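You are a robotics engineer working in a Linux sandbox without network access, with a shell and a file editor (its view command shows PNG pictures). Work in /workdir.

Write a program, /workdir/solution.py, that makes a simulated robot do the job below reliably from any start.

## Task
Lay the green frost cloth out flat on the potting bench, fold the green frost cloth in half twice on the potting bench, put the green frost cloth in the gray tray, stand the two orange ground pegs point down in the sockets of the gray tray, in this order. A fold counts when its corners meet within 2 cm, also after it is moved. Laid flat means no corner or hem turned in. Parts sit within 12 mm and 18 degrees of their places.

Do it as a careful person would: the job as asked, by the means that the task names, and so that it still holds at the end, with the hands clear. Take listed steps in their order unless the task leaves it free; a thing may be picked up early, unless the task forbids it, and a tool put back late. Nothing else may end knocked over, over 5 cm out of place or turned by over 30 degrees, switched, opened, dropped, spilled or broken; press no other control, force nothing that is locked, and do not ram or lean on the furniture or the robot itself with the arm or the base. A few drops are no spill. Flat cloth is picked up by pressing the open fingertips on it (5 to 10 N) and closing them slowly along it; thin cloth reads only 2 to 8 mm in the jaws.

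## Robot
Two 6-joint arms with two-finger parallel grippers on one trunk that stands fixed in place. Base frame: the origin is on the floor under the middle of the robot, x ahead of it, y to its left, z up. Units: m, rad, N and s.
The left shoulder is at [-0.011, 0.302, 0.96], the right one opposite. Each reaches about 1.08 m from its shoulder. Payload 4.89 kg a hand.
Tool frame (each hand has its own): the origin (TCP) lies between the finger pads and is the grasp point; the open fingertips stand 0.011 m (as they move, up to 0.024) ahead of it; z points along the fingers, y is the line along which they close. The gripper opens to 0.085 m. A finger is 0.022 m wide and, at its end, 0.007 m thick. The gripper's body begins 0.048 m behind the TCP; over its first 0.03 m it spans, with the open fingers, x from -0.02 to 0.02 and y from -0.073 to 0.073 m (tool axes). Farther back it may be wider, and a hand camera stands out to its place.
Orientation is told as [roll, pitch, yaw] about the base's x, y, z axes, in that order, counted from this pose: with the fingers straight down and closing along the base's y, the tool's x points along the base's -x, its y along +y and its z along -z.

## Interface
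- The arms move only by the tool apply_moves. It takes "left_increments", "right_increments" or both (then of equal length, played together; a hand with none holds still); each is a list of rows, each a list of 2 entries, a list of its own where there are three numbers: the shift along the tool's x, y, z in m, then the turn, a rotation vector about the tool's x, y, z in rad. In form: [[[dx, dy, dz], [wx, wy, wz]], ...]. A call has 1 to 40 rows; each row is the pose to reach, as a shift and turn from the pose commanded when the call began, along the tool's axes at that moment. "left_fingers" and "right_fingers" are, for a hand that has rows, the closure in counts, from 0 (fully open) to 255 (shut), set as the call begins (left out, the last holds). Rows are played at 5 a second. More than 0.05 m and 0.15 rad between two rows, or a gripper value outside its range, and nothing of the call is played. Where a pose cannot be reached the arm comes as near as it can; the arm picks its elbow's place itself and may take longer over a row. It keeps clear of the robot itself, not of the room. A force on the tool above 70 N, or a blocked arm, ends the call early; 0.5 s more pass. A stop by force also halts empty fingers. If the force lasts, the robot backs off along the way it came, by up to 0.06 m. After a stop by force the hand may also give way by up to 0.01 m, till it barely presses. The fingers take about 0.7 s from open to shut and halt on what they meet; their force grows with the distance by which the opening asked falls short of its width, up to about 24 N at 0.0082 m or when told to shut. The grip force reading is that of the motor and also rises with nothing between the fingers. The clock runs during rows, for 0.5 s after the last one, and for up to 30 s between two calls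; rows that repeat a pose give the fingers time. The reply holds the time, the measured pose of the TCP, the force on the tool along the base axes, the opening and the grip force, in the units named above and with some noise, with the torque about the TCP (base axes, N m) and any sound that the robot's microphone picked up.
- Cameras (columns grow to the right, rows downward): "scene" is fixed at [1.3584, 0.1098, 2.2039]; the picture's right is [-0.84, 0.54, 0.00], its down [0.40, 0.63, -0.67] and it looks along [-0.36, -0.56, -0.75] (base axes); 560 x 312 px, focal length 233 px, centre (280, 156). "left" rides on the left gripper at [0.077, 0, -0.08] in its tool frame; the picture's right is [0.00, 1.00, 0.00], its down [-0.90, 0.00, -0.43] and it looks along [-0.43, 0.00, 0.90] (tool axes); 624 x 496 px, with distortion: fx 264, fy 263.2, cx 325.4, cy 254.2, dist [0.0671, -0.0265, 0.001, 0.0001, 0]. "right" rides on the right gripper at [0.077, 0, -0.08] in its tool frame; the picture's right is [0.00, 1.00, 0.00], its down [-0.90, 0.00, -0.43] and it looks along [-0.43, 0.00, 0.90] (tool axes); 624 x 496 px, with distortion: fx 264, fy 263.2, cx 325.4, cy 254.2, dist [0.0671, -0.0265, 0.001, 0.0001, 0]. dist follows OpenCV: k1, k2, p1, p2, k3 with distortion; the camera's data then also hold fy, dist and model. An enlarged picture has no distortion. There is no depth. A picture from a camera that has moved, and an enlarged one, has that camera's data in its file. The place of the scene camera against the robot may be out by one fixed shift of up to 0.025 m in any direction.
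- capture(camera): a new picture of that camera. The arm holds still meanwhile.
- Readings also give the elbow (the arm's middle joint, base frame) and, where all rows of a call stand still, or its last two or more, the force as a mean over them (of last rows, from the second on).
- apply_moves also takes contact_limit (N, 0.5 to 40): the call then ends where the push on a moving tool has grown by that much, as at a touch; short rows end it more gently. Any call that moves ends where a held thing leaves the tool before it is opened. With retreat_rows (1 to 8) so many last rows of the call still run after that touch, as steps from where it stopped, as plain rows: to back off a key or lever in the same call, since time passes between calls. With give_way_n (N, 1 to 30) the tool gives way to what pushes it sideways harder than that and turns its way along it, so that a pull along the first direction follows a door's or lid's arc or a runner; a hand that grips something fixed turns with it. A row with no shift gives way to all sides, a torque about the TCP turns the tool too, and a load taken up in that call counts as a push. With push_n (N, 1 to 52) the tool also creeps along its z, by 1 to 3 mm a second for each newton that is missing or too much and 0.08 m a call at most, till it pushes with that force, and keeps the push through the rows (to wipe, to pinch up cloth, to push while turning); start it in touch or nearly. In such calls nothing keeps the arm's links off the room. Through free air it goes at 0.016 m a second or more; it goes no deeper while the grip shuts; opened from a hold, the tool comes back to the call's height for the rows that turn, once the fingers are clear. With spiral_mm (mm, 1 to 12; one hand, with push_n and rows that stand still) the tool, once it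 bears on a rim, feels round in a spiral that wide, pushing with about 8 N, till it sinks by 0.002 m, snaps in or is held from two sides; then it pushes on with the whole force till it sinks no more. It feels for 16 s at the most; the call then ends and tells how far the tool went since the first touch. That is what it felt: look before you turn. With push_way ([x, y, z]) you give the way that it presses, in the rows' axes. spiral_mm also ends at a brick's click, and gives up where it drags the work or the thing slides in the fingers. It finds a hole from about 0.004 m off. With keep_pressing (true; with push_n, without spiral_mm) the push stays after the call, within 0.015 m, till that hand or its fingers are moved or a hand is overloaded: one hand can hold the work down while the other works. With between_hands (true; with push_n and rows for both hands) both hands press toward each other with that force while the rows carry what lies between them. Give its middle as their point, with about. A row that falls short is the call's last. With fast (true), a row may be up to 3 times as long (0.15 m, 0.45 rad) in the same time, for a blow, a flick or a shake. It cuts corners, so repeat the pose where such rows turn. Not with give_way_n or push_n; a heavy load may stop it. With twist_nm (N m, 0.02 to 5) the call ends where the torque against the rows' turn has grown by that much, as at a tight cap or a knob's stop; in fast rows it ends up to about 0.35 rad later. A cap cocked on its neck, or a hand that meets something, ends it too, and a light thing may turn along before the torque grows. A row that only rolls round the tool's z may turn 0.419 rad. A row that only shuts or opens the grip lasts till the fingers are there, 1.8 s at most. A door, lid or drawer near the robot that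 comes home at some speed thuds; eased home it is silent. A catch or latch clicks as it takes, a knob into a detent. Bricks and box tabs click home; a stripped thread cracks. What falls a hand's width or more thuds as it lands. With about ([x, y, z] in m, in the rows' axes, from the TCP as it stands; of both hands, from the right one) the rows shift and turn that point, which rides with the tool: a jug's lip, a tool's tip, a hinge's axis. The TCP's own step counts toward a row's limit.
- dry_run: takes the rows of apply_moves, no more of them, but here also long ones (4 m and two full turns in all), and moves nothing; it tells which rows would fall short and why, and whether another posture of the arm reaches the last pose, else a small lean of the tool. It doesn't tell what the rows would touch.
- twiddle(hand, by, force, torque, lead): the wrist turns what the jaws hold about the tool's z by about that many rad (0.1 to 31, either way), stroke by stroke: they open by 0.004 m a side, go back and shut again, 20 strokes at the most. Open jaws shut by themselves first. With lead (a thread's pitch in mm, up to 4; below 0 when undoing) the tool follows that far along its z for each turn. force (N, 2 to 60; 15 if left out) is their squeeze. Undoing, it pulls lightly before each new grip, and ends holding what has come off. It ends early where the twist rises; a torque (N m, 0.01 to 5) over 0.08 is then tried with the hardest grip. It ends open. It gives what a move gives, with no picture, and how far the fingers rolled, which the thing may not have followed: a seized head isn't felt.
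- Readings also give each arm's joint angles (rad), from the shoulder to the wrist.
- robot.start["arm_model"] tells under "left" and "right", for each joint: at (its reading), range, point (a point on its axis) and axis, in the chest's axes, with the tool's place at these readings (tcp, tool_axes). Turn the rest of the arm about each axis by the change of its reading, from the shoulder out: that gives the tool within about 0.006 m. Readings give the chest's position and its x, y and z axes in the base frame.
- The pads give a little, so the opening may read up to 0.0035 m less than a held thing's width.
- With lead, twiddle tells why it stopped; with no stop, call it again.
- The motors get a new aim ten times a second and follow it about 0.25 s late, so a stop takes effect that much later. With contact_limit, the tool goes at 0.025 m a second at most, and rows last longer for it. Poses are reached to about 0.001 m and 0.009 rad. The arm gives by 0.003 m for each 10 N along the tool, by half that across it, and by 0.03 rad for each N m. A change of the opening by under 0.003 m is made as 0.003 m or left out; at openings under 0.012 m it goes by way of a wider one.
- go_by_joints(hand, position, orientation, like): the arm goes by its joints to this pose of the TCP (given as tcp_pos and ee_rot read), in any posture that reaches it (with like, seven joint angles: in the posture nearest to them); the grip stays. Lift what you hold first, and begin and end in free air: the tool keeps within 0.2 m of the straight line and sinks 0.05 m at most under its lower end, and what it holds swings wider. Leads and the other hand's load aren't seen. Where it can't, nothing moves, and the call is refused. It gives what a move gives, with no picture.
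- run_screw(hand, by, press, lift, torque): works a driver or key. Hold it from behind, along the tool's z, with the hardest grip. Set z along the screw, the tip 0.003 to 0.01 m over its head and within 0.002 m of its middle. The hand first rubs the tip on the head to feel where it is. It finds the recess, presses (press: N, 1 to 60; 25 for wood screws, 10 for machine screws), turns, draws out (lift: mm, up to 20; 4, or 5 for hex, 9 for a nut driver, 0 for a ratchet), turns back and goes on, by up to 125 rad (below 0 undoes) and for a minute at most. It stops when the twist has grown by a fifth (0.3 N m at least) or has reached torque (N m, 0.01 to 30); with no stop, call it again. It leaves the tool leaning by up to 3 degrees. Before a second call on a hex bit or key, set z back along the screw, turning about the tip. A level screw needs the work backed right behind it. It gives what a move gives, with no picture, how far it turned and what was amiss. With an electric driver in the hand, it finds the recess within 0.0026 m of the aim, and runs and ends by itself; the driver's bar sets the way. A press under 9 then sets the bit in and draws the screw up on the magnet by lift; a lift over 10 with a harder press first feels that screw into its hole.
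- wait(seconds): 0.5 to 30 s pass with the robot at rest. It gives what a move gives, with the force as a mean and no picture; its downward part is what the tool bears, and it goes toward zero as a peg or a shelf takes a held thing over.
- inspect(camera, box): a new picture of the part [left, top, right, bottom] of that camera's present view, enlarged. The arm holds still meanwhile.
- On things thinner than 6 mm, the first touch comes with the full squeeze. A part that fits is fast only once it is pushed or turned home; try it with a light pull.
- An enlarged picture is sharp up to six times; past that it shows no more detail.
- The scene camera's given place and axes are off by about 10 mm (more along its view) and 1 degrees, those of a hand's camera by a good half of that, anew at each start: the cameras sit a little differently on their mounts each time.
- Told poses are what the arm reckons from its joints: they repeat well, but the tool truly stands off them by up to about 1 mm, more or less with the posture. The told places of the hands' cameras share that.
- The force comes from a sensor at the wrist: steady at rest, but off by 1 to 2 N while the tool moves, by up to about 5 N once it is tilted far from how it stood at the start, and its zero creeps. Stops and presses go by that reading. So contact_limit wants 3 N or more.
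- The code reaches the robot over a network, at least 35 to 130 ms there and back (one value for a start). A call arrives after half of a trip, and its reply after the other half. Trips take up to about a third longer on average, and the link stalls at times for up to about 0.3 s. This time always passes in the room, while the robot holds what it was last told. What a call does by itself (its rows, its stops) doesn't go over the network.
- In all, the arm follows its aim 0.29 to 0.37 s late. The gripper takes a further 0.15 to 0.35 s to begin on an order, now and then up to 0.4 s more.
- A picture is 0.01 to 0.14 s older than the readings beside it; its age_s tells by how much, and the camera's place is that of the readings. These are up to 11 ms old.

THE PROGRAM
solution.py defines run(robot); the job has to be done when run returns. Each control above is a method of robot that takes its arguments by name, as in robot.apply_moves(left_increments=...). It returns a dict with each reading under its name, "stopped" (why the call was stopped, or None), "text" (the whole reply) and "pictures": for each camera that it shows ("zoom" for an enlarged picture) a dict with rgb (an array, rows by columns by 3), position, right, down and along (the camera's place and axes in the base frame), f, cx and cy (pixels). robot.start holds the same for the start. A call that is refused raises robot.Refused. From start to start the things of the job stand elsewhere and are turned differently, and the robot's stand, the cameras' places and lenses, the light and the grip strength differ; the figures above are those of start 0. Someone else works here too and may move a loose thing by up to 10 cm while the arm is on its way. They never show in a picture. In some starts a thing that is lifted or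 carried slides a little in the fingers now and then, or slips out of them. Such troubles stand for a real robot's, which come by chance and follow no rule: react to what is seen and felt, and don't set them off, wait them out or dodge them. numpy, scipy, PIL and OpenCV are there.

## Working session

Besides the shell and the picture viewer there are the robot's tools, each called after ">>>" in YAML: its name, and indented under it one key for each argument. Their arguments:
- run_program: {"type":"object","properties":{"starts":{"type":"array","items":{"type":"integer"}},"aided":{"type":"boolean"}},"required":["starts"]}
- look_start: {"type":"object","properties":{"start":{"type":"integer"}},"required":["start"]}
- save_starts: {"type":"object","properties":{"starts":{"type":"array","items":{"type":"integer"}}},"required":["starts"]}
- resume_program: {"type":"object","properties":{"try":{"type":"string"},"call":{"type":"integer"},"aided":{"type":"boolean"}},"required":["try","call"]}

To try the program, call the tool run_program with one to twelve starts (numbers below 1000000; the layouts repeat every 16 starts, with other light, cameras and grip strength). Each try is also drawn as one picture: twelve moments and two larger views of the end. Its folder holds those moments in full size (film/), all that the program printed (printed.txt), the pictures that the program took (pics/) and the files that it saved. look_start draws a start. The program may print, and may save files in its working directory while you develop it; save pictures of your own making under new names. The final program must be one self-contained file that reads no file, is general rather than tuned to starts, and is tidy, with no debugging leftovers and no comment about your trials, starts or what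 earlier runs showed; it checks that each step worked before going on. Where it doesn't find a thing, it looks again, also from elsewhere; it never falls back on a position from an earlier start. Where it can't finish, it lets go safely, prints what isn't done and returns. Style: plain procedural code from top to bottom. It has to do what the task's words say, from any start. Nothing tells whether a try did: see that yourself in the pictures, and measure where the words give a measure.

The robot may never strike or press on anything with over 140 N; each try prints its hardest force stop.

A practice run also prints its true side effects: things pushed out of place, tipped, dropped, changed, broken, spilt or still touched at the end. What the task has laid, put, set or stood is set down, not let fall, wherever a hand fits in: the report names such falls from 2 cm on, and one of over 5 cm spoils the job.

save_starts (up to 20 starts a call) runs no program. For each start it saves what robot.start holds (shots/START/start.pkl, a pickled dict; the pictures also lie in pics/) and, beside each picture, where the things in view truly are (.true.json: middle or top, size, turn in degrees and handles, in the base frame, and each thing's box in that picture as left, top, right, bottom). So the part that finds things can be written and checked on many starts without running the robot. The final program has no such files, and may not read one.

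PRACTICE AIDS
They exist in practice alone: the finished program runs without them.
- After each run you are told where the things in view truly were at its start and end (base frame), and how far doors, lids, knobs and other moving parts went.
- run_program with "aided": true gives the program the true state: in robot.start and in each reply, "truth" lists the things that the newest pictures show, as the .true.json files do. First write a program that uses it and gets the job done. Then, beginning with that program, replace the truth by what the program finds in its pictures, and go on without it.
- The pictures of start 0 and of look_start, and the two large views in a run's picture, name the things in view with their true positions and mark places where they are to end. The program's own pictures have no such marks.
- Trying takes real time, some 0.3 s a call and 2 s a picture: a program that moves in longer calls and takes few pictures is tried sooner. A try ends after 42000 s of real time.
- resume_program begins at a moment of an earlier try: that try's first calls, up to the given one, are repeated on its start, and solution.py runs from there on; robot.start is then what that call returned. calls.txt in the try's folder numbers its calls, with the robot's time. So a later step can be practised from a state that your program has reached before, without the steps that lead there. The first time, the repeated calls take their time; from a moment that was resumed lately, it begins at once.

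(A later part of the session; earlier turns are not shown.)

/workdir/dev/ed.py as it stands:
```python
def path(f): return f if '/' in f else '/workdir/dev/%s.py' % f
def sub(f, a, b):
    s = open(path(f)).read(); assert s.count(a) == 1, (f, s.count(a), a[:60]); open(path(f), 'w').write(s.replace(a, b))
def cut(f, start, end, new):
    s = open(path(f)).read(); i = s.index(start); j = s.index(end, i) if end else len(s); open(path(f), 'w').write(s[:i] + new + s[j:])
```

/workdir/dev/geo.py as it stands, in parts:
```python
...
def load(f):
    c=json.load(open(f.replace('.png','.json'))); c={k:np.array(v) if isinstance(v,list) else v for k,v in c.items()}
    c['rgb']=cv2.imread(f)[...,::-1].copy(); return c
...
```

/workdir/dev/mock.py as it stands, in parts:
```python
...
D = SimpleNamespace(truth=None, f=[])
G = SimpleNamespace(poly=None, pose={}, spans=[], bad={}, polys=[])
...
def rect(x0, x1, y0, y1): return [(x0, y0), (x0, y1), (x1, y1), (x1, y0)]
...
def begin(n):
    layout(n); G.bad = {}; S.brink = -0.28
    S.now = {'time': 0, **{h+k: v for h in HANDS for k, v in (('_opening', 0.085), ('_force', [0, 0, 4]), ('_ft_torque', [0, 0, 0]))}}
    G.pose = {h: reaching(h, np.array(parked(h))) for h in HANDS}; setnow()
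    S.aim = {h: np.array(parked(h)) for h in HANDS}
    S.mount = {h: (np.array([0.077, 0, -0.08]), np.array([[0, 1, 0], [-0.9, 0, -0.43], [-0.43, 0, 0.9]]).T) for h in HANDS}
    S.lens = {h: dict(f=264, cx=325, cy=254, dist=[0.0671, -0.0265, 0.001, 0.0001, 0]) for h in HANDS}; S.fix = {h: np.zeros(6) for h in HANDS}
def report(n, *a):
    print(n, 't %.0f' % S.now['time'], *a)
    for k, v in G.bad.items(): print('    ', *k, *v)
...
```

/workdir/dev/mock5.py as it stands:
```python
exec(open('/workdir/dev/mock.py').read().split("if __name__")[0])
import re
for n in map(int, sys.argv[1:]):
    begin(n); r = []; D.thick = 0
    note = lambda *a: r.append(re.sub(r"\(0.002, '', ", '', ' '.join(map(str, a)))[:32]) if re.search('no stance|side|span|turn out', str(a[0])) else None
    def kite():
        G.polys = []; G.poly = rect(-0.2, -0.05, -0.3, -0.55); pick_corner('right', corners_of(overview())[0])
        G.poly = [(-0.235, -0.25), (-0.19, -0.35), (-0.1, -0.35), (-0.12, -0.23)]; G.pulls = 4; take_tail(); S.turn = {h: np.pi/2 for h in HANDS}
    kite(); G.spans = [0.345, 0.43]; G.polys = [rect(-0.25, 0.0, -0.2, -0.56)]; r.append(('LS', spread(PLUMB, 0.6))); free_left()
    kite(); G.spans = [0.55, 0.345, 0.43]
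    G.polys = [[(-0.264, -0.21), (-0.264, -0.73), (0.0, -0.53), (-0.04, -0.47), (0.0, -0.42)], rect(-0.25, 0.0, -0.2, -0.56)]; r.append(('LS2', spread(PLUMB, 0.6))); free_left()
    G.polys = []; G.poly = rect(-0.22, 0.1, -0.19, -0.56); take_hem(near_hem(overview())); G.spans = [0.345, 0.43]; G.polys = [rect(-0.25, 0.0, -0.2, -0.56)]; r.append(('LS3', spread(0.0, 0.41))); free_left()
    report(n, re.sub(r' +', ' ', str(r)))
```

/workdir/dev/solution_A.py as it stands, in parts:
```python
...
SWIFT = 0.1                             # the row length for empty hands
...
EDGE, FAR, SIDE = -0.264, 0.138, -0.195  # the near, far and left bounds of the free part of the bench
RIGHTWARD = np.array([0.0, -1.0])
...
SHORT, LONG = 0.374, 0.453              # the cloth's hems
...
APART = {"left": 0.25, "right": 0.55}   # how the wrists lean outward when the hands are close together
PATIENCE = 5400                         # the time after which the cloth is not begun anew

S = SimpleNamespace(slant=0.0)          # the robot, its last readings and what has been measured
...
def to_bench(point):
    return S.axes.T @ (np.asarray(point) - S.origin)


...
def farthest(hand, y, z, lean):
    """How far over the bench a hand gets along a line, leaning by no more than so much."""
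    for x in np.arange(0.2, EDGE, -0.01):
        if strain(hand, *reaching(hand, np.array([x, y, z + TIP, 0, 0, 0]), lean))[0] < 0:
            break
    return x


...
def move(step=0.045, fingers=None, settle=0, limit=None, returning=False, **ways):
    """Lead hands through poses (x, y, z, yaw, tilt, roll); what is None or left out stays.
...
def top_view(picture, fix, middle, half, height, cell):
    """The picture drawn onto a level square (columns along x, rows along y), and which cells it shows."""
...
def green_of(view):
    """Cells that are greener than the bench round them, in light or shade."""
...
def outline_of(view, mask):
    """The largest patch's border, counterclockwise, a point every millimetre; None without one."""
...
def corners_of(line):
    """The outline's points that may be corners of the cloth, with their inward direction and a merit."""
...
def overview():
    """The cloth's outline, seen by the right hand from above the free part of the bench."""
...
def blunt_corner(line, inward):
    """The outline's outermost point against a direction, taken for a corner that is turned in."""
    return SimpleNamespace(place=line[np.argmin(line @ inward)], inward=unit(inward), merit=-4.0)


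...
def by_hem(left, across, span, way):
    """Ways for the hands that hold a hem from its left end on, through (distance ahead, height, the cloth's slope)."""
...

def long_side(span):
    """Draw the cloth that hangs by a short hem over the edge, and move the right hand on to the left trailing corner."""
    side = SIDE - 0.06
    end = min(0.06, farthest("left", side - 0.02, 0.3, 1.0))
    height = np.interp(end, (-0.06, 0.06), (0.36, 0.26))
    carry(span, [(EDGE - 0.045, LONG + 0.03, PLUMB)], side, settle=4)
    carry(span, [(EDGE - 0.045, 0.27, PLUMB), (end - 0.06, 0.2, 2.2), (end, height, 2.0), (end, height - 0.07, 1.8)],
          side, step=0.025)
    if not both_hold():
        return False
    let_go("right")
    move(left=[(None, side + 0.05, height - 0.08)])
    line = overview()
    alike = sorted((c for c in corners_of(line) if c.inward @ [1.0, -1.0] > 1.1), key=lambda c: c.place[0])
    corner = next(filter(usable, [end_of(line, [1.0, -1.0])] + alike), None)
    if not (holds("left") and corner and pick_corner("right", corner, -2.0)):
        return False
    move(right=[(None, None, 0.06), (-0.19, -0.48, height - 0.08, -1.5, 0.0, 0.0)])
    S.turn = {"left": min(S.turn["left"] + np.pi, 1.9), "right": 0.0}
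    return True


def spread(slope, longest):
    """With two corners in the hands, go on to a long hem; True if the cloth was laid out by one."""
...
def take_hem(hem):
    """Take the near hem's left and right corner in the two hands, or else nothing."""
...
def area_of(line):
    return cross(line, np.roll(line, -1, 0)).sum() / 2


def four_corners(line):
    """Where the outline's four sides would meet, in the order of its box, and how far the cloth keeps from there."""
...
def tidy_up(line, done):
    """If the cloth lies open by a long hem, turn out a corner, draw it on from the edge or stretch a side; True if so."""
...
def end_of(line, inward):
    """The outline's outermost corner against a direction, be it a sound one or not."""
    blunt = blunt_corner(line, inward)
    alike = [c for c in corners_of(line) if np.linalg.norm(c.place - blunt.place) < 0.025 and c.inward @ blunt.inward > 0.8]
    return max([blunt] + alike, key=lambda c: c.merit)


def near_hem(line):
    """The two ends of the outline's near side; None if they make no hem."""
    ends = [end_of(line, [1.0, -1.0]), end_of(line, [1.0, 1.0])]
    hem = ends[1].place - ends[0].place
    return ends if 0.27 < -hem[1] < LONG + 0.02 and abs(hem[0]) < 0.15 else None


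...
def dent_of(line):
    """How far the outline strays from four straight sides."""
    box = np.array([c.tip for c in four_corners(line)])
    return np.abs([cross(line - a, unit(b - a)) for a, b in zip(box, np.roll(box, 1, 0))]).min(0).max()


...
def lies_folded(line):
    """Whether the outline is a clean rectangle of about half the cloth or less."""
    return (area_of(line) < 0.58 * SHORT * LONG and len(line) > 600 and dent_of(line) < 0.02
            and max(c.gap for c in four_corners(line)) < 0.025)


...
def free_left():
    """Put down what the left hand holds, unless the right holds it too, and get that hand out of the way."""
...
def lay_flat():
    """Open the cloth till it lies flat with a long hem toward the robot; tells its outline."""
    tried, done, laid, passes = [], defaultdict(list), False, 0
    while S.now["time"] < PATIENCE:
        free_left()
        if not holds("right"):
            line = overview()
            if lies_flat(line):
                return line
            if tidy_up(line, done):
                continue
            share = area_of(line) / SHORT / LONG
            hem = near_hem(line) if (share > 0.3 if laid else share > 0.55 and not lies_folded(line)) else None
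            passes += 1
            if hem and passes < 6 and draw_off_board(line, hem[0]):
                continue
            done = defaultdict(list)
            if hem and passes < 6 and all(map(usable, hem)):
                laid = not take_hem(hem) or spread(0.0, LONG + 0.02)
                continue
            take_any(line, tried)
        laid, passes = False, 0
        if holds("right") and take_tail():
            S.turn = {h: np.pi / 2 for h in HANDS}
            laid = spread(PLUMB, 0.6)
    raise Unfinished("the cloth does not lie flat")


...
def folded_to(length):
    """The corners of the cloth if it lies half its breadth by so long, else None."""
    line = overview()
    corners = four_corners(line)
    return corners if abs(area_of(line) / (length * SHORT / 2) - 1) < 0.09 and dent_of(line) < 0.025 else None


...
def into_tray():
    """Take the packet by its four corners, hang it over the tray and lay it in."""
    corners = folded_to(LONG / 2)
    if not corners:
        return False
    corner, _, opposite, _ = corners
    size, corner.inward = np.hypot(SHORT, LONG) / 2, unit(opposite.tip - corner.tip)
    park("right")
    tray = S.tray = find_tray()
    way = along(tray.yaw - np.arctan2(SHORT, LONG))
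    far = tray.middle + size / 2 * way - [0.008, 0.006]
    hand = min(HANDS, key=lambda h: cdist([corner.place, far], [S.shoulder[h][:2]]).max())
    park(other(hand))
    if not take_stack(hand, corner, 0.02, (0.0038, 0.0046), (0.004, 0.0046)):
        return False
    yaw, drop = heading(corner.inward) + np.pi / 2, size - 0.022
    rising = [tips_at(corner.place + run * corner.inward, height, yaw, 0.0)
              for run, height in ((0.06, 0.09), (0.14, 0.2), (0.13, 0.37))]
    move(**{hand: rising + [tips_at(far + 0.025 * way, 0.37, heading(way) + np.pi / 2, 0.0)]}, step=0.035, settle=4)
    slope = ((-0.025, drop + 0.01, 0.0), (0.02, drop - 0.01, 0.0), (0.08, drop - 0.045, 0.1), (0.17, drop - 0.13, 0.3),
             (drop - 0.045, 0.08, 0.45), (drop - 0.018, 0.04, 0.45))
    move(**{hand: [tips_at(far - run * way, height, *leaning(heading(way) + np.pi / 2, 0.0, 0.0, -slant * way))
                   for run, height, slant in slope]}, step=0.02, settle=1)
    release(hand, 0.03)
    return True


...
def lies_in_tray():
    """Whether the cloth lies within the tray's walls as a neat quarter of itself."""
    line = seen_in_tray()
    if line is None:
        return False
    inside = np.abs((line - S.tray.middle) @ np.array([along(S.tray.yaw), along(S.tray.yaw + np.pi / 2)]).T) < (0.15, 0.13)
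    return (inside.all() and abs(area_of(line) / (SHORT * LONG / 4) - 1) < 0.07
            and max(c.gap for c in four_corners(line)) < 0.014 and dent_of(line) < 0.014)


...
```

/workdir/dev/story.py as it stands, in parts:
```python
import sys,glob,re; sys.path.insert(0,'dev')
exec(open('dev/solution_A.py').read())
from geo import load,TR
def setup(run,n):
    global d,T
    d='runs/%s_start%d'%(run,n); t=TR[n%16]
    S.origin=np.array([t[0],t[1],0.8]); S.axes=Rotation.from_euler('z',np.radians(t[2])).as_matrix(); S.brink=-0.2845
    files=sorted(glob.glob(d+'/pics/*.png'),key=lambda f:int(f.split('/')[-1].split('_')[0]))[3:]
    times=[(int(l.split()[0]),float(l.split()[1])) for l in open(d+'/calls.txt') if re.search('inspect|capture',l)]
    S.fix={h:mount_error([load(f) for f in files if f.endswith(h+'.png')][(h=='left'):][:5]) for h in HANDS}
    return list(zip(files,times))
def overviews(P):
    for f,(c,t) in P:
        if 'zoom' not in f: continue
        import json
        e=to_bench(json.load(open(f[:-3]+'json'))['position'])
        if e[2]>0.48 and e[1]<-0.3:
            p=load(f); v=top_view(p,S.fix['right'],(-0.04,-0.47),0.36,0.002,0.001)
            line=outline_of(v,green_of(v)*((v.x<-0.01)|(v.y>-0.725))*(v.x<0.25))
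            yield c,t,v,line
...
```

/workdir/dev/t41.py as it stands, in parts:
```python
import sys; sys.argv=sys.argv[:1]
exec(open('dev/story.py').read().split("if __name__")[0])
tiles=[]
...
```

```bash
cd /workdir; for r in 108_start67 109_start112 109_start80 108_start75 109_start89 108_start65 109_start81 109_start113 109_start96 108_start64 109_start92; do echo == $r; grep -E "scooped|before" runs/$r/log.txt | cut -c1-170 | head -12; done; grep -n "def inhand" -A12 dev/dbg.py; grep -n "def pairs" -A12 dev/dbg.py
```

```text
== 108_start67
  667    before K [[-307,-219,-29],[-285,-202,5],[-287,-655,1],[-282,-668,10]] d [ 44. 453.  17. 452.]
  691    scooped 0.002 k0(-0,1,10) k1(-19,6,5)
  696    before K [[-301,-222,-33],[-282,-203,9],[-287,-655,1],[-282,-668,9]] d [ 50. 452.  16. 449.]
  720    scooped 0.002 k0(0,0,8) k1(-21,6,5)
 1074    before K [[-287,-666,1],[-288,-665,2],[-307,-217,-3],[-300,-215,-16]] d [  2. 449.  15. 452.]
 1098    scooped 0.0023 k2(1,-0,-19) k3(1,0,-19)
 1153    before K [[-294,-288,1],[-296,-286,2],[-310,-288,-4],[-310,-295,9]] d [ 3. 15. 15. 19.]
 1177    scooped 0.0036 k0(-15,0,-10) k1(-14,0,-15) k2(-1,0,-26) k3(1,-1,-24)
 1184    before K [[-299,-281,-2],[-301,-279,0],[-314,-282,-8],[-316,-287,5]] d [ 3. 16. 14. 19.]
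 1207    scooped 0.004 k0(-10,2,-13) k1(-10,1,-18) k2(5,-0,-29) k3(7,-1,-28)
== 109_start112
  380    before K [[-312,-207,-16],[-292,-218,-35],[-285,-667,1],[-284,-658,12]] d [ 30. 451.  14. 453.]
  405    scooped 0.002 k0(12,-0,-23) k1(-5,4,13)
  410    before K [[-311,-210,-23],[-290,-221,-32],[-285,-667,1],[-284,-657,12]] d [ 25. 447.  15. 449.]
  434    scooped 0.002 k0(17,0,-25) k1(-6,6,12)
== 109_start80
  455    before K [[-306,-202,3],[-289,-202,-1],[-282,-655,0],[-277,-647,12]] d [ 17. 453.  15. 446.]
  478    scooped 0.0021 k0(1,1,-19) k1(-12,1,-5)
  484    before K [[-312,-200,1],[-294,-198,-1],[-282,-654,0],[-277,-645,12]] d [ 18. 456.  16. 447.]
  507    scooped 0.0021 k0(6,1,-21) k1(-8,1,-7)
 1091    before K [[-304,-206,-14],[-301,-214,19],[-285,-659,8],[-284,-660,7]] d [ 34. 445.   2. 455.]
 1114    scooped 0.0025 k0(2,1,-17) k1(-0,-0,-19)
 1171    before K [[-307,-272,9],[-305,-270,-7],[-304,-271,-9],[-301,-275,-9]] d [16.  2.  5. 19.]
 1194    scooped 0.004 k0(1,-1,-23) k1(-0,-1,-24) k2(-0,1,-19) k3(-2,1,-16)
== 108_start75
  520    before K [[-306,-251,-8],[-304,-258,-8],[-286,-707,1],[-286,-704,6]] d [  7. 449.   6. 454.]
  542    scooped 0.0022 k0(7,-0,-24) k1(6,0,-14)
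  864    before K [[-286,-707,1],[-284,-708,2],[-305,-254,-4],[-295,-256,-17]] d [  2. 455.  17. 451.]
  885    scooped 0.003 k2(7,-0,-21) k3(4,0,-18)
  947    before K [[-294,-241,-16],[-295,-225,-1],[-303,-227,-6],[-308,-241,18]] d [22. 10. 28. 37.]
  968    scooped 0.0033 k0(3,26,18) k1(-10,1,-20) k2(20,1,-22) k3(15,-1,-12)
  974    before K [[-303,-231,-13],[-297,-212,-4],[-308,-214,-20],[-316,-231,1]] d [22. 20. 28. 19.]
  999    scooped 0.0044 k0(8,23,21) k1(-1,1,-18) k2(9,1,-6) k3(25,-2,-13)
 2481    before K [[-304,-252,-2],[-304,-259,-6],[-286,-709,1],[-282,-699,14]] d [  8. 450.  17. 448.]
 2503    scooped 0.0022 k0(4,-1,-21) k1(7,0,-5)
 2565    before K [[-316,-254,-3],[-306,-258,7],[-295,-252,-16],[-304,-254,2]] d [15. 26. 20. 13.]
 2592    scooped 0.0059 k0(17,-1,-27) k1(6,-2,-23) k2(3,2,-20) k3(1,-0,-22)
== 109_start89
  621    before K [[-298,-201,-3],[-304,-202,-1],[-285,-657,3],[-288,-659,1]] d [  6. 455.   4. 458.]
  642    scooped 0.0022 k0(-7,0,-13) k1(-3,-1,-20)
  710    before K [[-312,-272,9],[-308,-263,-6],[-304,-272,-12],[-292,-265,-18]] d [18. 12. 15. 34.]
  732    scooped 0.0041 k0(2,-1,-29) k1(-0,-0,-29) k2(5,1,-20) k3(-5,1,-22)
 1314    before K [[-284,-657,7],[-285,-661,7],[-301,-210,-11],[-305,-212,2]] d [  4. 452.  14. 446.]
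 1336    scooped 0.0022 k2(1,0,-16) k3(-0,-1,-20)
 1419    before K [[-300,-282,2],[-306,-283,0],[-310,-277,9],[-307,-274,-6]] d [ 7. 12. 16. 14.]
 1441    scooped 0.0041 k0(-2,0,-11) k1(0,1,-18) k2(0,-1,-27) k3(-1,1,-29)
== 108_start65
 1876    before K [[-295,-206,-1],[-293,-216,15],[-285,-665,6],[-281,-661,3]] d [ 19. 449.   7. 455.]
 1904    scooped 0.0029 k0(-10,1,-11) k1(-4,-0,-10)
 1972    before K [[-304,-298,0],[-305,-302,-11],[-277,-301,2],[-274,-313,1]] d [12. 31. 13. 34.]
 1993    scooped 0.0023 k0(-3,-1,-23) k1(1,-0,-20) k2(-22,9,11) k3(-15,4,21)
 2000    before K [[-309,-293,-3],[-308,-299,-11],[-277,-301,2],[-274,-313,1]] d [10. 34. 13. 40.]
 2021    scooped 0.0023 k0(0,-1,-25) k1(4,-0,-18) k2(-18,7,13) k3(-11,1,24)
== 109_start81
 1292    before K [[-284,-660,2],[-286,-656,1],[-295,-204,-13],[-297,-206,-13]] d [  4. 452.   3. 454.]
 1314    scooped 0.0027 k2(-3,0,-15) k3(-1,-1,-20)
 1391    before K [[-304,-251,-23],[-293,-255,-24],[-313,-254,0],[-309,-250,-3]] d [12. 31.  6. 21.]
 1411    scooped 0.0047 k0(7,1,-25) k1(-5,2,4) k2(8,-1,-30) k3(5,-0,-30)
== 109_start113
  520    before K [[-297,-202,-7],[-301,-213,6],[-284,-658,9],[-287,-656,8]] d [ 17. 445.   3. 454.]
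  543    scooped 0.0024 k0(-4,1,-13) k1(2,-0,-15)
  612    before K [[-310,-263,1],[-305,-254,-6],[-305,-267,-11],[-303,-259,-5]] d [13. 14. 10. 10.]
  634    scooped 0.0043 k0(3,-2,-29) k1(-1,-0,-29) k2(7,0,-18) k3(-6,1,-21)
== 109_start96
  428    before K [[-304,-211,7],[-299,-204,-4],[-284,-661,1],[-281,-659,12]] d [ 14. 456.  12. 448.]
  451    scooped 0.0025 k0(3,-0,-14) k1(-6,0,-14)
  523    before K [[-302,-279,1],[-306,-289,5],[-311,-287,-11],[-313,-317,0]] d [11. 17. 32. 40.]
  546    scooped 0.0036 k0(-10,0,-22) k1(-0,-1,-19) k2(5,2,-22) k3(24,1,-7)
  553    before K [[-306,-275,-7],[-312,-283,0],[-313,-281,-20],[-318,-310,-8]] d [12. 20. 32. 37.]
  577    scooped 0.0036 k0(-6,1,-27) k1(3,-1,-25) k2(9,1,-28) k3(28,1,-11)
 1224    before K [[-266,-659,3],[-292,-653,0],[-298,-195,-10],[-304,-210,3]] d [ 27. 457.  21. 450.]
 1248    scooped 0.0025 k2(-5,-0,-16) k3(7,-0,-11)
 1306    before K [[-318,-352,-26],[-299,-310,-21],[-310,-287,2],[-298,-281,6]] d [46. 34. 14. 80.]
 1329    scooped 0.0029 k0(58,15,23) k1(21,-0,-8) k2(5,-0,-26) k3(-15,1,-18)
 1335    before K [[-315,-351,-33],[-306,-308,-25],[-316,-287,-16],[-310,-283,-10]] d [44. 25.  9. 72.]
 1358    scooped 0.0032 k0(57,22,27) k1(14,4,13) k2(11,-0,-30) k3(4,1,-29)
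== 108_start64
  487    before K [[-304,-215,-1],[-303,-207,-5],[-287,-658,1],[-244,-661,4]] d [  9. 451.  43. 449.]
  510    scooped 0.0023 k0(9,-1,-10) k1(-1,-0,-17)
  568    before K [[-296,-282,1],[-305,-291,1],[-291,-290,1],[-299,-326,2]] d [13. 14. 37. 44.]
  592    scooped 0.0032 k0(-13,-0,-17) k1(-1,-1,-21) k2(-10,1,-7) k3(21,5,11)
  598    before K [[-302,-276,0],[-310,-284,-1],[-297,-283,-1],[-306,-319,2]] d [11. 13. 37. 43.]
  621    scooped 0.0032 k0(-7,-0,-20) k1(5,-2,-24) k2(-5,-0,-10) k3(28,7,12)
 1210    before K [[-283,-662,3],[-286,-665,1],[-300,-210,-13],[-302,-212,-12]] d [  5. 455.   3. 451.]
 1233    scooped 0.0023 k2(0,-0,-16) k3(2,-0,-24)
 1291    before K [[-300,-277,-2],[-296,-280,-13],[-307,-281,4],[-310,-273,6]] d [12. 20.  9. 13.]
 1314    scooped 0.0041 k0(-5,-1,-16) k1(-2,1,-16) k2(3,-2,-21) k3(-1,-1,-28)
 3055    before K [[-285,-661,1],[-280,-657,21],[-304,-211,-1],[-295,-208,-9]] d [ 21. 447.  12. 453.]
 3078    scooped 0.0023 k2(-1,-1,-17) k3(-7,-0,-16)
== 109_start92
  798    before K [[-304,-213,-10],[-298,-214,-16],[-284,-666,1],[-284,-668,2]] d [  9. 452.   2. 455.]
  821    scooped 0.0024 k0(1,-0,-23) k1(0,1,-18)
  872    before K [[-313,-288,-5],[-310,-294,8],[-300,-294,-7],[-300,-291,-6]] d [15. 18.  3. 13.]
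  895    scooped 0.0043 k0(3,0,-30) k1(3,-1,-26) k2(-4,2,-15) k3(-5,1,-19)
 1367    before K [[-283,-675,17],[-271,-639,1],[-306,-219,-2],[-301,-235,22]] d [ 41. 421.  29. 440.]
 1390    scooped 0.0024 k2(-1,1,-18) k3(3,-0,-18)
 1454    before K [[-310,-287,3],[-289,-303,-1],[-308,-285,7],[-307,-281,5]] d [27. 27.  5.  7.]
 1477    scooped 0.0048 k0(10,1,-18) k1(4,2,8) k2(8,-1,-24) k3(5,-1,-24)
78:def inhand(hand):
79-    if not D.truth: return ''
80-    p, a = tool(hand); K = (ks() - tips_of(hand)) @ a * 1000
81-    return ' '.join('k%d(%.0f,%.0f,%.0f)' % (i, *k) for i, k in enumerate(K) if np.linalg.norm(k) < 70)
82-def oblique(hand, p, sy, tag, z=0.005, h=0.2):
83-    move(**{hand: [lift(hand, 0.14), eye_pose(hand, (p[0] - 0.04, p[1] + sy * 0.12, h), 0.0, -0.1)]}, step=SWIFT, fingers=0, settle=1)
84-    v = zoom(hand, p[:2], 0.06, z, cell=0.0004); keep(tag, v.rgb.transpose(1, 0, 2)[::-1, ::-1].copy())
85-    pickle.dump(dict(rgb=v.rgb, shown=v.shown, corner=v.corner, cell=v.cell, K=ks() if D.truth else None, eye=(p[0] - 0.04, p[1] + sy * 0.12, h)), open('%02d_%s.pkl' % (D.k, tag), 'wb'))
86-def boxed(tag, line):
87-    c = four_corners(line); b = np.array([k.tip for k in c])
88-    note(tag, 'box', str((b * 1000).round().astype(int).tolist()).replace(' ', ''), 'sides', (np.linalg.norm(b - np.roll(b, -1, 0), axis=1) * 1000).round(), 'gaps', [round(k.gap * 1000) for k in c], 'dent %.0f' % (dent_of(line) * 1000), 'area %.3f' % (area_of(line) / SHORT / LONG))
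89-    return b
90-def dump(tag, view, **more):
69:def pairs(tag):
70-    if not D.truth: return
71-    K = ks(); note(tag, 'K', str((K*1000).round().astype(int).tolist()).replace(' ', ''), 'd', (np.linalg.norm(K-np.roll(K, -1, 0), axis=1)*1000).round())
72-def look(hand, p, half=0.06, tag='z', h=0.17, z=0.002):
73-    move(**{hand: [lift(hand, 0.12), eye_pose(hand, (p[0], p[1], h), 0.0, -0.2)]}, fingers=0, settle=1)
74-    v = zoom(hand, p[:2], half, z, cell=half / 150); shown(tag, v); return v
75-def spread_of(tag):
76-    if not D.truth: return
77-    K = ks(); note(tag, 'K', str((K*1000).round().astype(int).tolist()).replace(' ', ''), 'max3 %.0f max2 %.0f' % (cdist(K, K).max()*1000, cdist(K[:, :2], K[:, :2]).max()*1000))
78-def inhand(hand):
79-    if not D.truth: return ''
80-    p, a = tool(hand); K = (ks() - tips_of(hand)) @ a * 1000
81-    return ' '.join('k%d(%.0f,%.0f,%.0f)' % (i, *k) for i, k in enumerate(K) if np.linalg.norm(k) < 70)
```

```bash
cd /workdir; for f in core flat fold; do cp dev/$f.py dev/${f}_111.py; done; python3 - <<'E'
import sys; sys.path.insert(0,'dev')
from ed import *
sub('flat','''    move(left=[(None, side + 0.05, height - 0.08)])
    line = overview()
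    alike = sorted((c for c in corners_of(line) if c.inward @ [1.0, -1.0] > 1.1), key=lambda c: c.place[0])
    corner = next(filter(usable, [end_of(line, [1.0, -1.0])] + alike), None)
''','''    for aside in (0.05, 0.12):
        move(left=[(None, side + aside, height - 0.07 - 0.2 * aside)])
        corner = left_trailing_corner(overview())
        if corner:
            break
''')
sub('flat','''def long_side(span):''','''def left_trailing_corner(line):
    """The near left corner, sharp or else blunt, of the cloth that rises to the left hand; None if it cannot be taken."""
    alike = sorted((c for c in corners_of(line) if c.inward @ [1.0, -1.0] > 1.1), key=lambda c: c.place[0])
    lying = line[line[:, 1] < -0.16]
    blunt = [blunt_corner(lying, [1.0, -0.7])] if len(lying) else []
    return next(filter(usable, [end_of(line, [1.0, -1.0])] + alike + blunt), None)


def long_side(span):''')
sub('flat','''            if tidy_up(line, done):''','''            if (laid or not lies_folded(line)) and tidy_up(line, done):''')
sub('fold','- [0.008, 0.006]','- [0.008, 0.01]')
sub('fold','''    return (inside.all() and abs(area_of(line) / (SHORT * LONG / 4) - 1) < 0.07
            and max(c.gap for c in four_corners(line)) < 0.014 and dent_of(line) < 0.014)''','''    corners = four_corners(line)
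    return (inside.all() and abs(area_of(line) / (SHORT * LONG / 4) - 1) < 0.07 and dent_of(line) < 0.014
            and max(c.gap for c in corners) < 0.014 and np.linalg.norm(corners[0].tip - corners[1].tip) < LONG / 2 + 0.012)''')
sub('fold','as a neat quarter of itself."""','as a neat quarter of itself, with no layer jutting out."""')
sub('core','PATIENCE = 5400','PATIENCE = 4100')
E
cat > dev/t42.py <<'E'
exec(open('/workdir/dev/mock.py').read().split("if __name__")[0])
import pickle
L=pickle.load(open('dev/ls.pkl','rb'))
for n in (1,):
    begin(n); side=SIDE-0.06
    end=min(0.06,farthest("left",side-0.02,0.3,1.0)); height=np.interp(end,(-0.06,0.06),(0.36,0.26))
    for turn in (-1.25,np.pi/2):
        S.turn={'left':turn,'right':0.0}
        p=by_hem(np.array([0.0,side-0.02]),RIGHTWARD,0.34,[(end,height-0.07,1.8)])['left'][0]
        for aside in (0.05,0.12):
            S.aim['left']=np.array([p[0],side+aside,height-0.07-0.2*aside,*p[3:]])
            print(turn,aside,[(t,c and (c.place*1000).round().astype(int).tolist()) for t,c in ((t,left_trailing_corner(l)) for t,l in L.items())])
E
python3 dev/t42.py & (time python3 dev/mock5.py 1 9 0 | cut -c1-700); wait
```

```text
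-1.25 0.05 [(237, None), (928, [-251, -213]), (1887, None), (2731, [-198, -231]), (3430, None), (3643, [-183, -219]), (3873, None), (4051, None), (4218, [-161, -223]), (4406, [-197, -256]), (4572, [-230, -264]), (4830, [-145, -235])]
-1.25 0.12 [(237, [-138, -174]), (928, [-251, -213]), (1887, None), (2731, [-198, -231]), (3430, None), (3643, [-183, -219]), (3873, None), (4051, None), (4218, [-161, -223]), (4406, [-197, -256]), (4572, [-230, -264]), (4830, [-145, -235])]
1.5707963267948966 0.05 [(237, None), (928, None), (1887, None), (2731, None), (3430, None), (3643, None), (3873, None), (4051, None), (4218, None), (4406, None), (4572, [-230, -264]), (4830, None)]
1.5707963267948966 0.12 [(237, None), (928, [-251, -213]), (1887, None), (2731, [-198, -231]), (3430, None), (3643, [-183, -219]), (3873, None), (4051, None), (4218, [-161, -223]), (4406, [-197, -256]), (4572, [-230, -264]), (4830, [-145, -235])]
1 t 356 ['span 0.387 [17), 0)] [0, 0, 4]', 'span 0.428 [-148), -90)] [0, 0, ', ('LS', True), 'span 0.550 [17), 0)] [0, 0, 4]', 'span 0.390 [-148), -90)] [0, 0, ', ('LS2', True), 'span 0.343 [88), -90)] [0, 0, 4]', 'side [-0.251 -0.199] 1.0', 'span 0.427 [33), -90)] [0, 0, 4]', ('LS3', True)]
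     arms long_side<spread 0.013 [[-0.31, -0.26, 0.41], [-0.31, -0.64, 0.4]]
     arms closer_look<pick_corner 0.021 [[-0.08, -0.21, 0.28], [-0.15, -0.32, 0.24]]
9 t 353 ['span 0.387 [14), 0)] [0, 0, 4]', 'span 0.428 [-150), -90)] [0, 0, ', ('LS', True), 'span 0.550 [14), 0)] [0, 0, 4]', 'span 0.390 [-150), -90)] [0, 0, ', ('LS2', True), 'span 0.343 [89), -90)] [0, 0, 4]', 'side [-0.251 -0.199] 1.0', 'span 0.430 [31), -90)] [0, 0, 4]', ('LS3', True)]
     arms long_side<spread 0.02 [[-0.31, -0.26, 0.41], [-0.31, -0.63, 0.41]]
     arms closer_look<pick_corner 0.012 [[-0.05, -0.21, 0.26], [-0.15, -0.32, 0.24]]
     arms pinch<pick_corner 0.003 [[-0.05, -0.21, 0.26], [-0.24, -0.22, 0.1]]
0 t 321 ['span 0.387 [10), 0)] [0, 0, 4]', 'span 0.428 [-156), -91)] [0, 0, ', ('LS', True), 'span 0.550 [10), 0)] [0, 0, 4]', 'span 0.390 [-156), -91)] [0, 0, ', ('LS2', True), 'span 0.343 [90), -90)] [0, 0, 4]', 'side [-0.251 -0.199] 1.0', 'span 0.427 [25), -91)] [0, 0, 4]', ('LS3', True)]
     arms closer_look<pick_corner 0.026 [[-0.05, -0.2, 0.27], [-0.19, -0.28, 0.23]]
real	2m21.830s
user	2m14.012s
sys	0m0.805s
```

```bash
cd /workdir; python3 - <<'E'
import sys; sys.path.insert(0,'dev')
from ed import *
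sub('flat','''        if corner:
            break
    note('side\'''','''        if corner:
            move(right=[(-0.2, -0.4, 0.18)], step=SWIFT)
            break
    note('side\'''')
E
cat > dev/mock7.py <<'E'
exec(open('/workdir/dev/mock.py').read().split("if __name__")[0])
import re
for n in map(int, sys.argv[1:]):
    begin(n); r = []; D.thick = 0
    note = lambda *a: r.append(re.sub(r"\(0.002, '', ", '', ' '.join(map(str, a)))[:22]) if re.search('no stance|side|turn out', str(a[0])) else None
    for x,y in ((-0.24,-0.21),(-0.18,-0.225)):
        G.polys = []; G.poly = rect(-0.22, 0.1, -0.19, -0.56); take_hem(near_hem(overview())); G.spans = [0.345, 0.43]; G.polys = [rect(x, 0.0, y, -0.56)]; r.append(('LS3', spread(0.0, 0.41))); free_left()
    report(n, re.sub(r' +', ' ', str(r)))
E
(python3 dev/mock7.py 1 0 11 | cut -c1-300 > /tmp/a.txt) & (time python3 dev/mock7.py 9 5 3 | cut -c1-300); wait; cat /tmp/a.txt
```

```text
9 t 229 ['side [-0.241 -0.209] 1', ('LS3', True), 'side [-0.181 -0.224] 1', ('LS3', True)]
     arms long_side<spread 0.02 [[-0.31, -0.26, 0.41], [-0.31, -0.63, 0.41]]
     arms pinch<pick_corner 0.0 [[-0.05, -0.21, 0.26], [-0.24, -0.22, 0.1]]
5 t 196 ['side [-0.241 -0.209] 1', ('LS3', True), 'side [-0.181 -0.224] 1', ('LS3', True)]
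3 t 206 ['side [-0.241 -0.209] 1', ('LS3', True), 'side [-0.181 -0.224] 1', ('LS3', True)]
1 t 232 ['side [-0.241 -0.209] 1', ('LS3', True), 'side [-0.181 -0.224] 1', ('LS3', True)]
     arms long_side<spread 0.013 [[-0.31, -0.26, 0.41], [-0.31, -0.64, 0.4]]
0 t 206 ['side [-0.241 -0.209] 1', ('LS3', True), 'side [-0.181 -0.224] 1', ('LS3', True)]
11 t 235 ['side [-0.241 -0.209] 1', ('LS3', True), 'side [-0.181 -0.224] 1', ('LS3', True)]
real	1m28.825s
user	1m22.453s
sys	0m0.510s
```

```bash
cd /workdir; python3 dev/clean.py solution.py; diff dev/solution_A.py solution.py; python3 -m pyflakes solution.py 2>&1 | head -3; awk 'length>132' solution.py | wc -l; cp solution.py dev/solution_B.py
cat > dev/t43.py <<'E'
import sys; sys.argv=sys.argv[:1]
exec(open('dev/story.py').read().split("if __name__")[0].replace('solution_A','solution_B'))
import json
for n,h in ((137,'right'),(128,'right'),(135,'left'),(133,'left')):
    P=setup('111',n); S.tray=SimpleNamespace(middle=np.zeros(2),yaw=0.0)
    for f,(c,t) in P:
        if 'zoom' not in f: continue
        e=to_bench(json.load(open(f[:-3]+'json'))['position'])
        if abs(e[2]-0.4)<0.012 and abs(e[1])<0.03:
            v=top_view(load(f),S.fix[h],(0,0),0.17,0.025,0.0006); seen_in_tray=lambda: outline_of(v,green_of(v)); print(n,lies_in_tray())
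E
python3 dev/t43.py
```

```text
unused: []
1735 lines; longest 128
36c36
< PATIENCE = 5400                         # the time after which the cloth is not begun anew
---
> PATIENCE = 4100                         # the time after which the cloth is not begun anew
902a903,910
> def left_trailing_corner(line):
>     """The near left corner, sharp or else blunt, of the cloth that rises to the left hand; None if it cannot be taken."""
>     alike = sorted((c for c in corners_of(line) if c.inward @ [1.0, -1.0] > 1.1), key=lambda c: c.place[0])
>     lying = line[line[:, 1] < -0.16]
>     blunt = [blunt_corner(lying, [1.0, -0.7])] if len(lying) else []
>     return next(filter(usable, [end_of(line, [1.0, -1.0])] + alike + blunt), None)
> 
> 
914,917c922,927
<     move(left=[(None, side + 0.05, height - 0.08)])
<     line = overview()
<     alike = sorted((c for c in corners_of(line) if c.inward @ [1.0, -1.0] > 1.1), key=lambda c: c.place[0])
<     corner = next(filter(usable, [end_of(line, [1.0, -1.0])] + alike), None)
---
>     for aside in (0.05, 0.12):
>         move(left=[(None, side + aside, height - 0.07 - 0.2 * aside)])
>         corner = left_trailing_corner(overview())
>         if corner:
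>             move(right=[(-0.2, -0.4, 0.18)], step=SWIFT)
>             break
1155c1165
<             if tidy_up(line, done):
---
>             if (laid or not lies_folded(line)) and tidy_up(line, done):
1453c1463
<     far = tray.middle + size / 2 * way - [0.008, 0.006]
---
>     far = tray.middle + size / 2 * way - [0.008, 0.01]
1481c1491
<     """Whether the cloth lies within the tray's walls as a neat quarter of itself."""
---
>     """Whether the cloth lies within the tray's walls as a neat quarter of itself, with no layer jutting out."""
1486,1487c1496,1498
<     return (inside.all() and abs(area_of(line) / (SHORT * LONG / 4) - 1) < 0.07
<             and max(c.gap for c in four_corners(line)) < 0.014 and dent_of(line) < 0.014)
---
>     corners = four_corners(line)
>     return (inside.all() and abs(area_of(line) / (SHORT * LONG / 4) - 1) < 0.07 and dent_of(line) < 0.014
>             and max(c.gap for c in corners) < 0.014 and np.linalg.norm(corners[0].tip - corners[1].tip) < LONG / 2 + 0.012)
python3.13: No module named pyflakes
0
137 False
128 True
135 True
133 True
```

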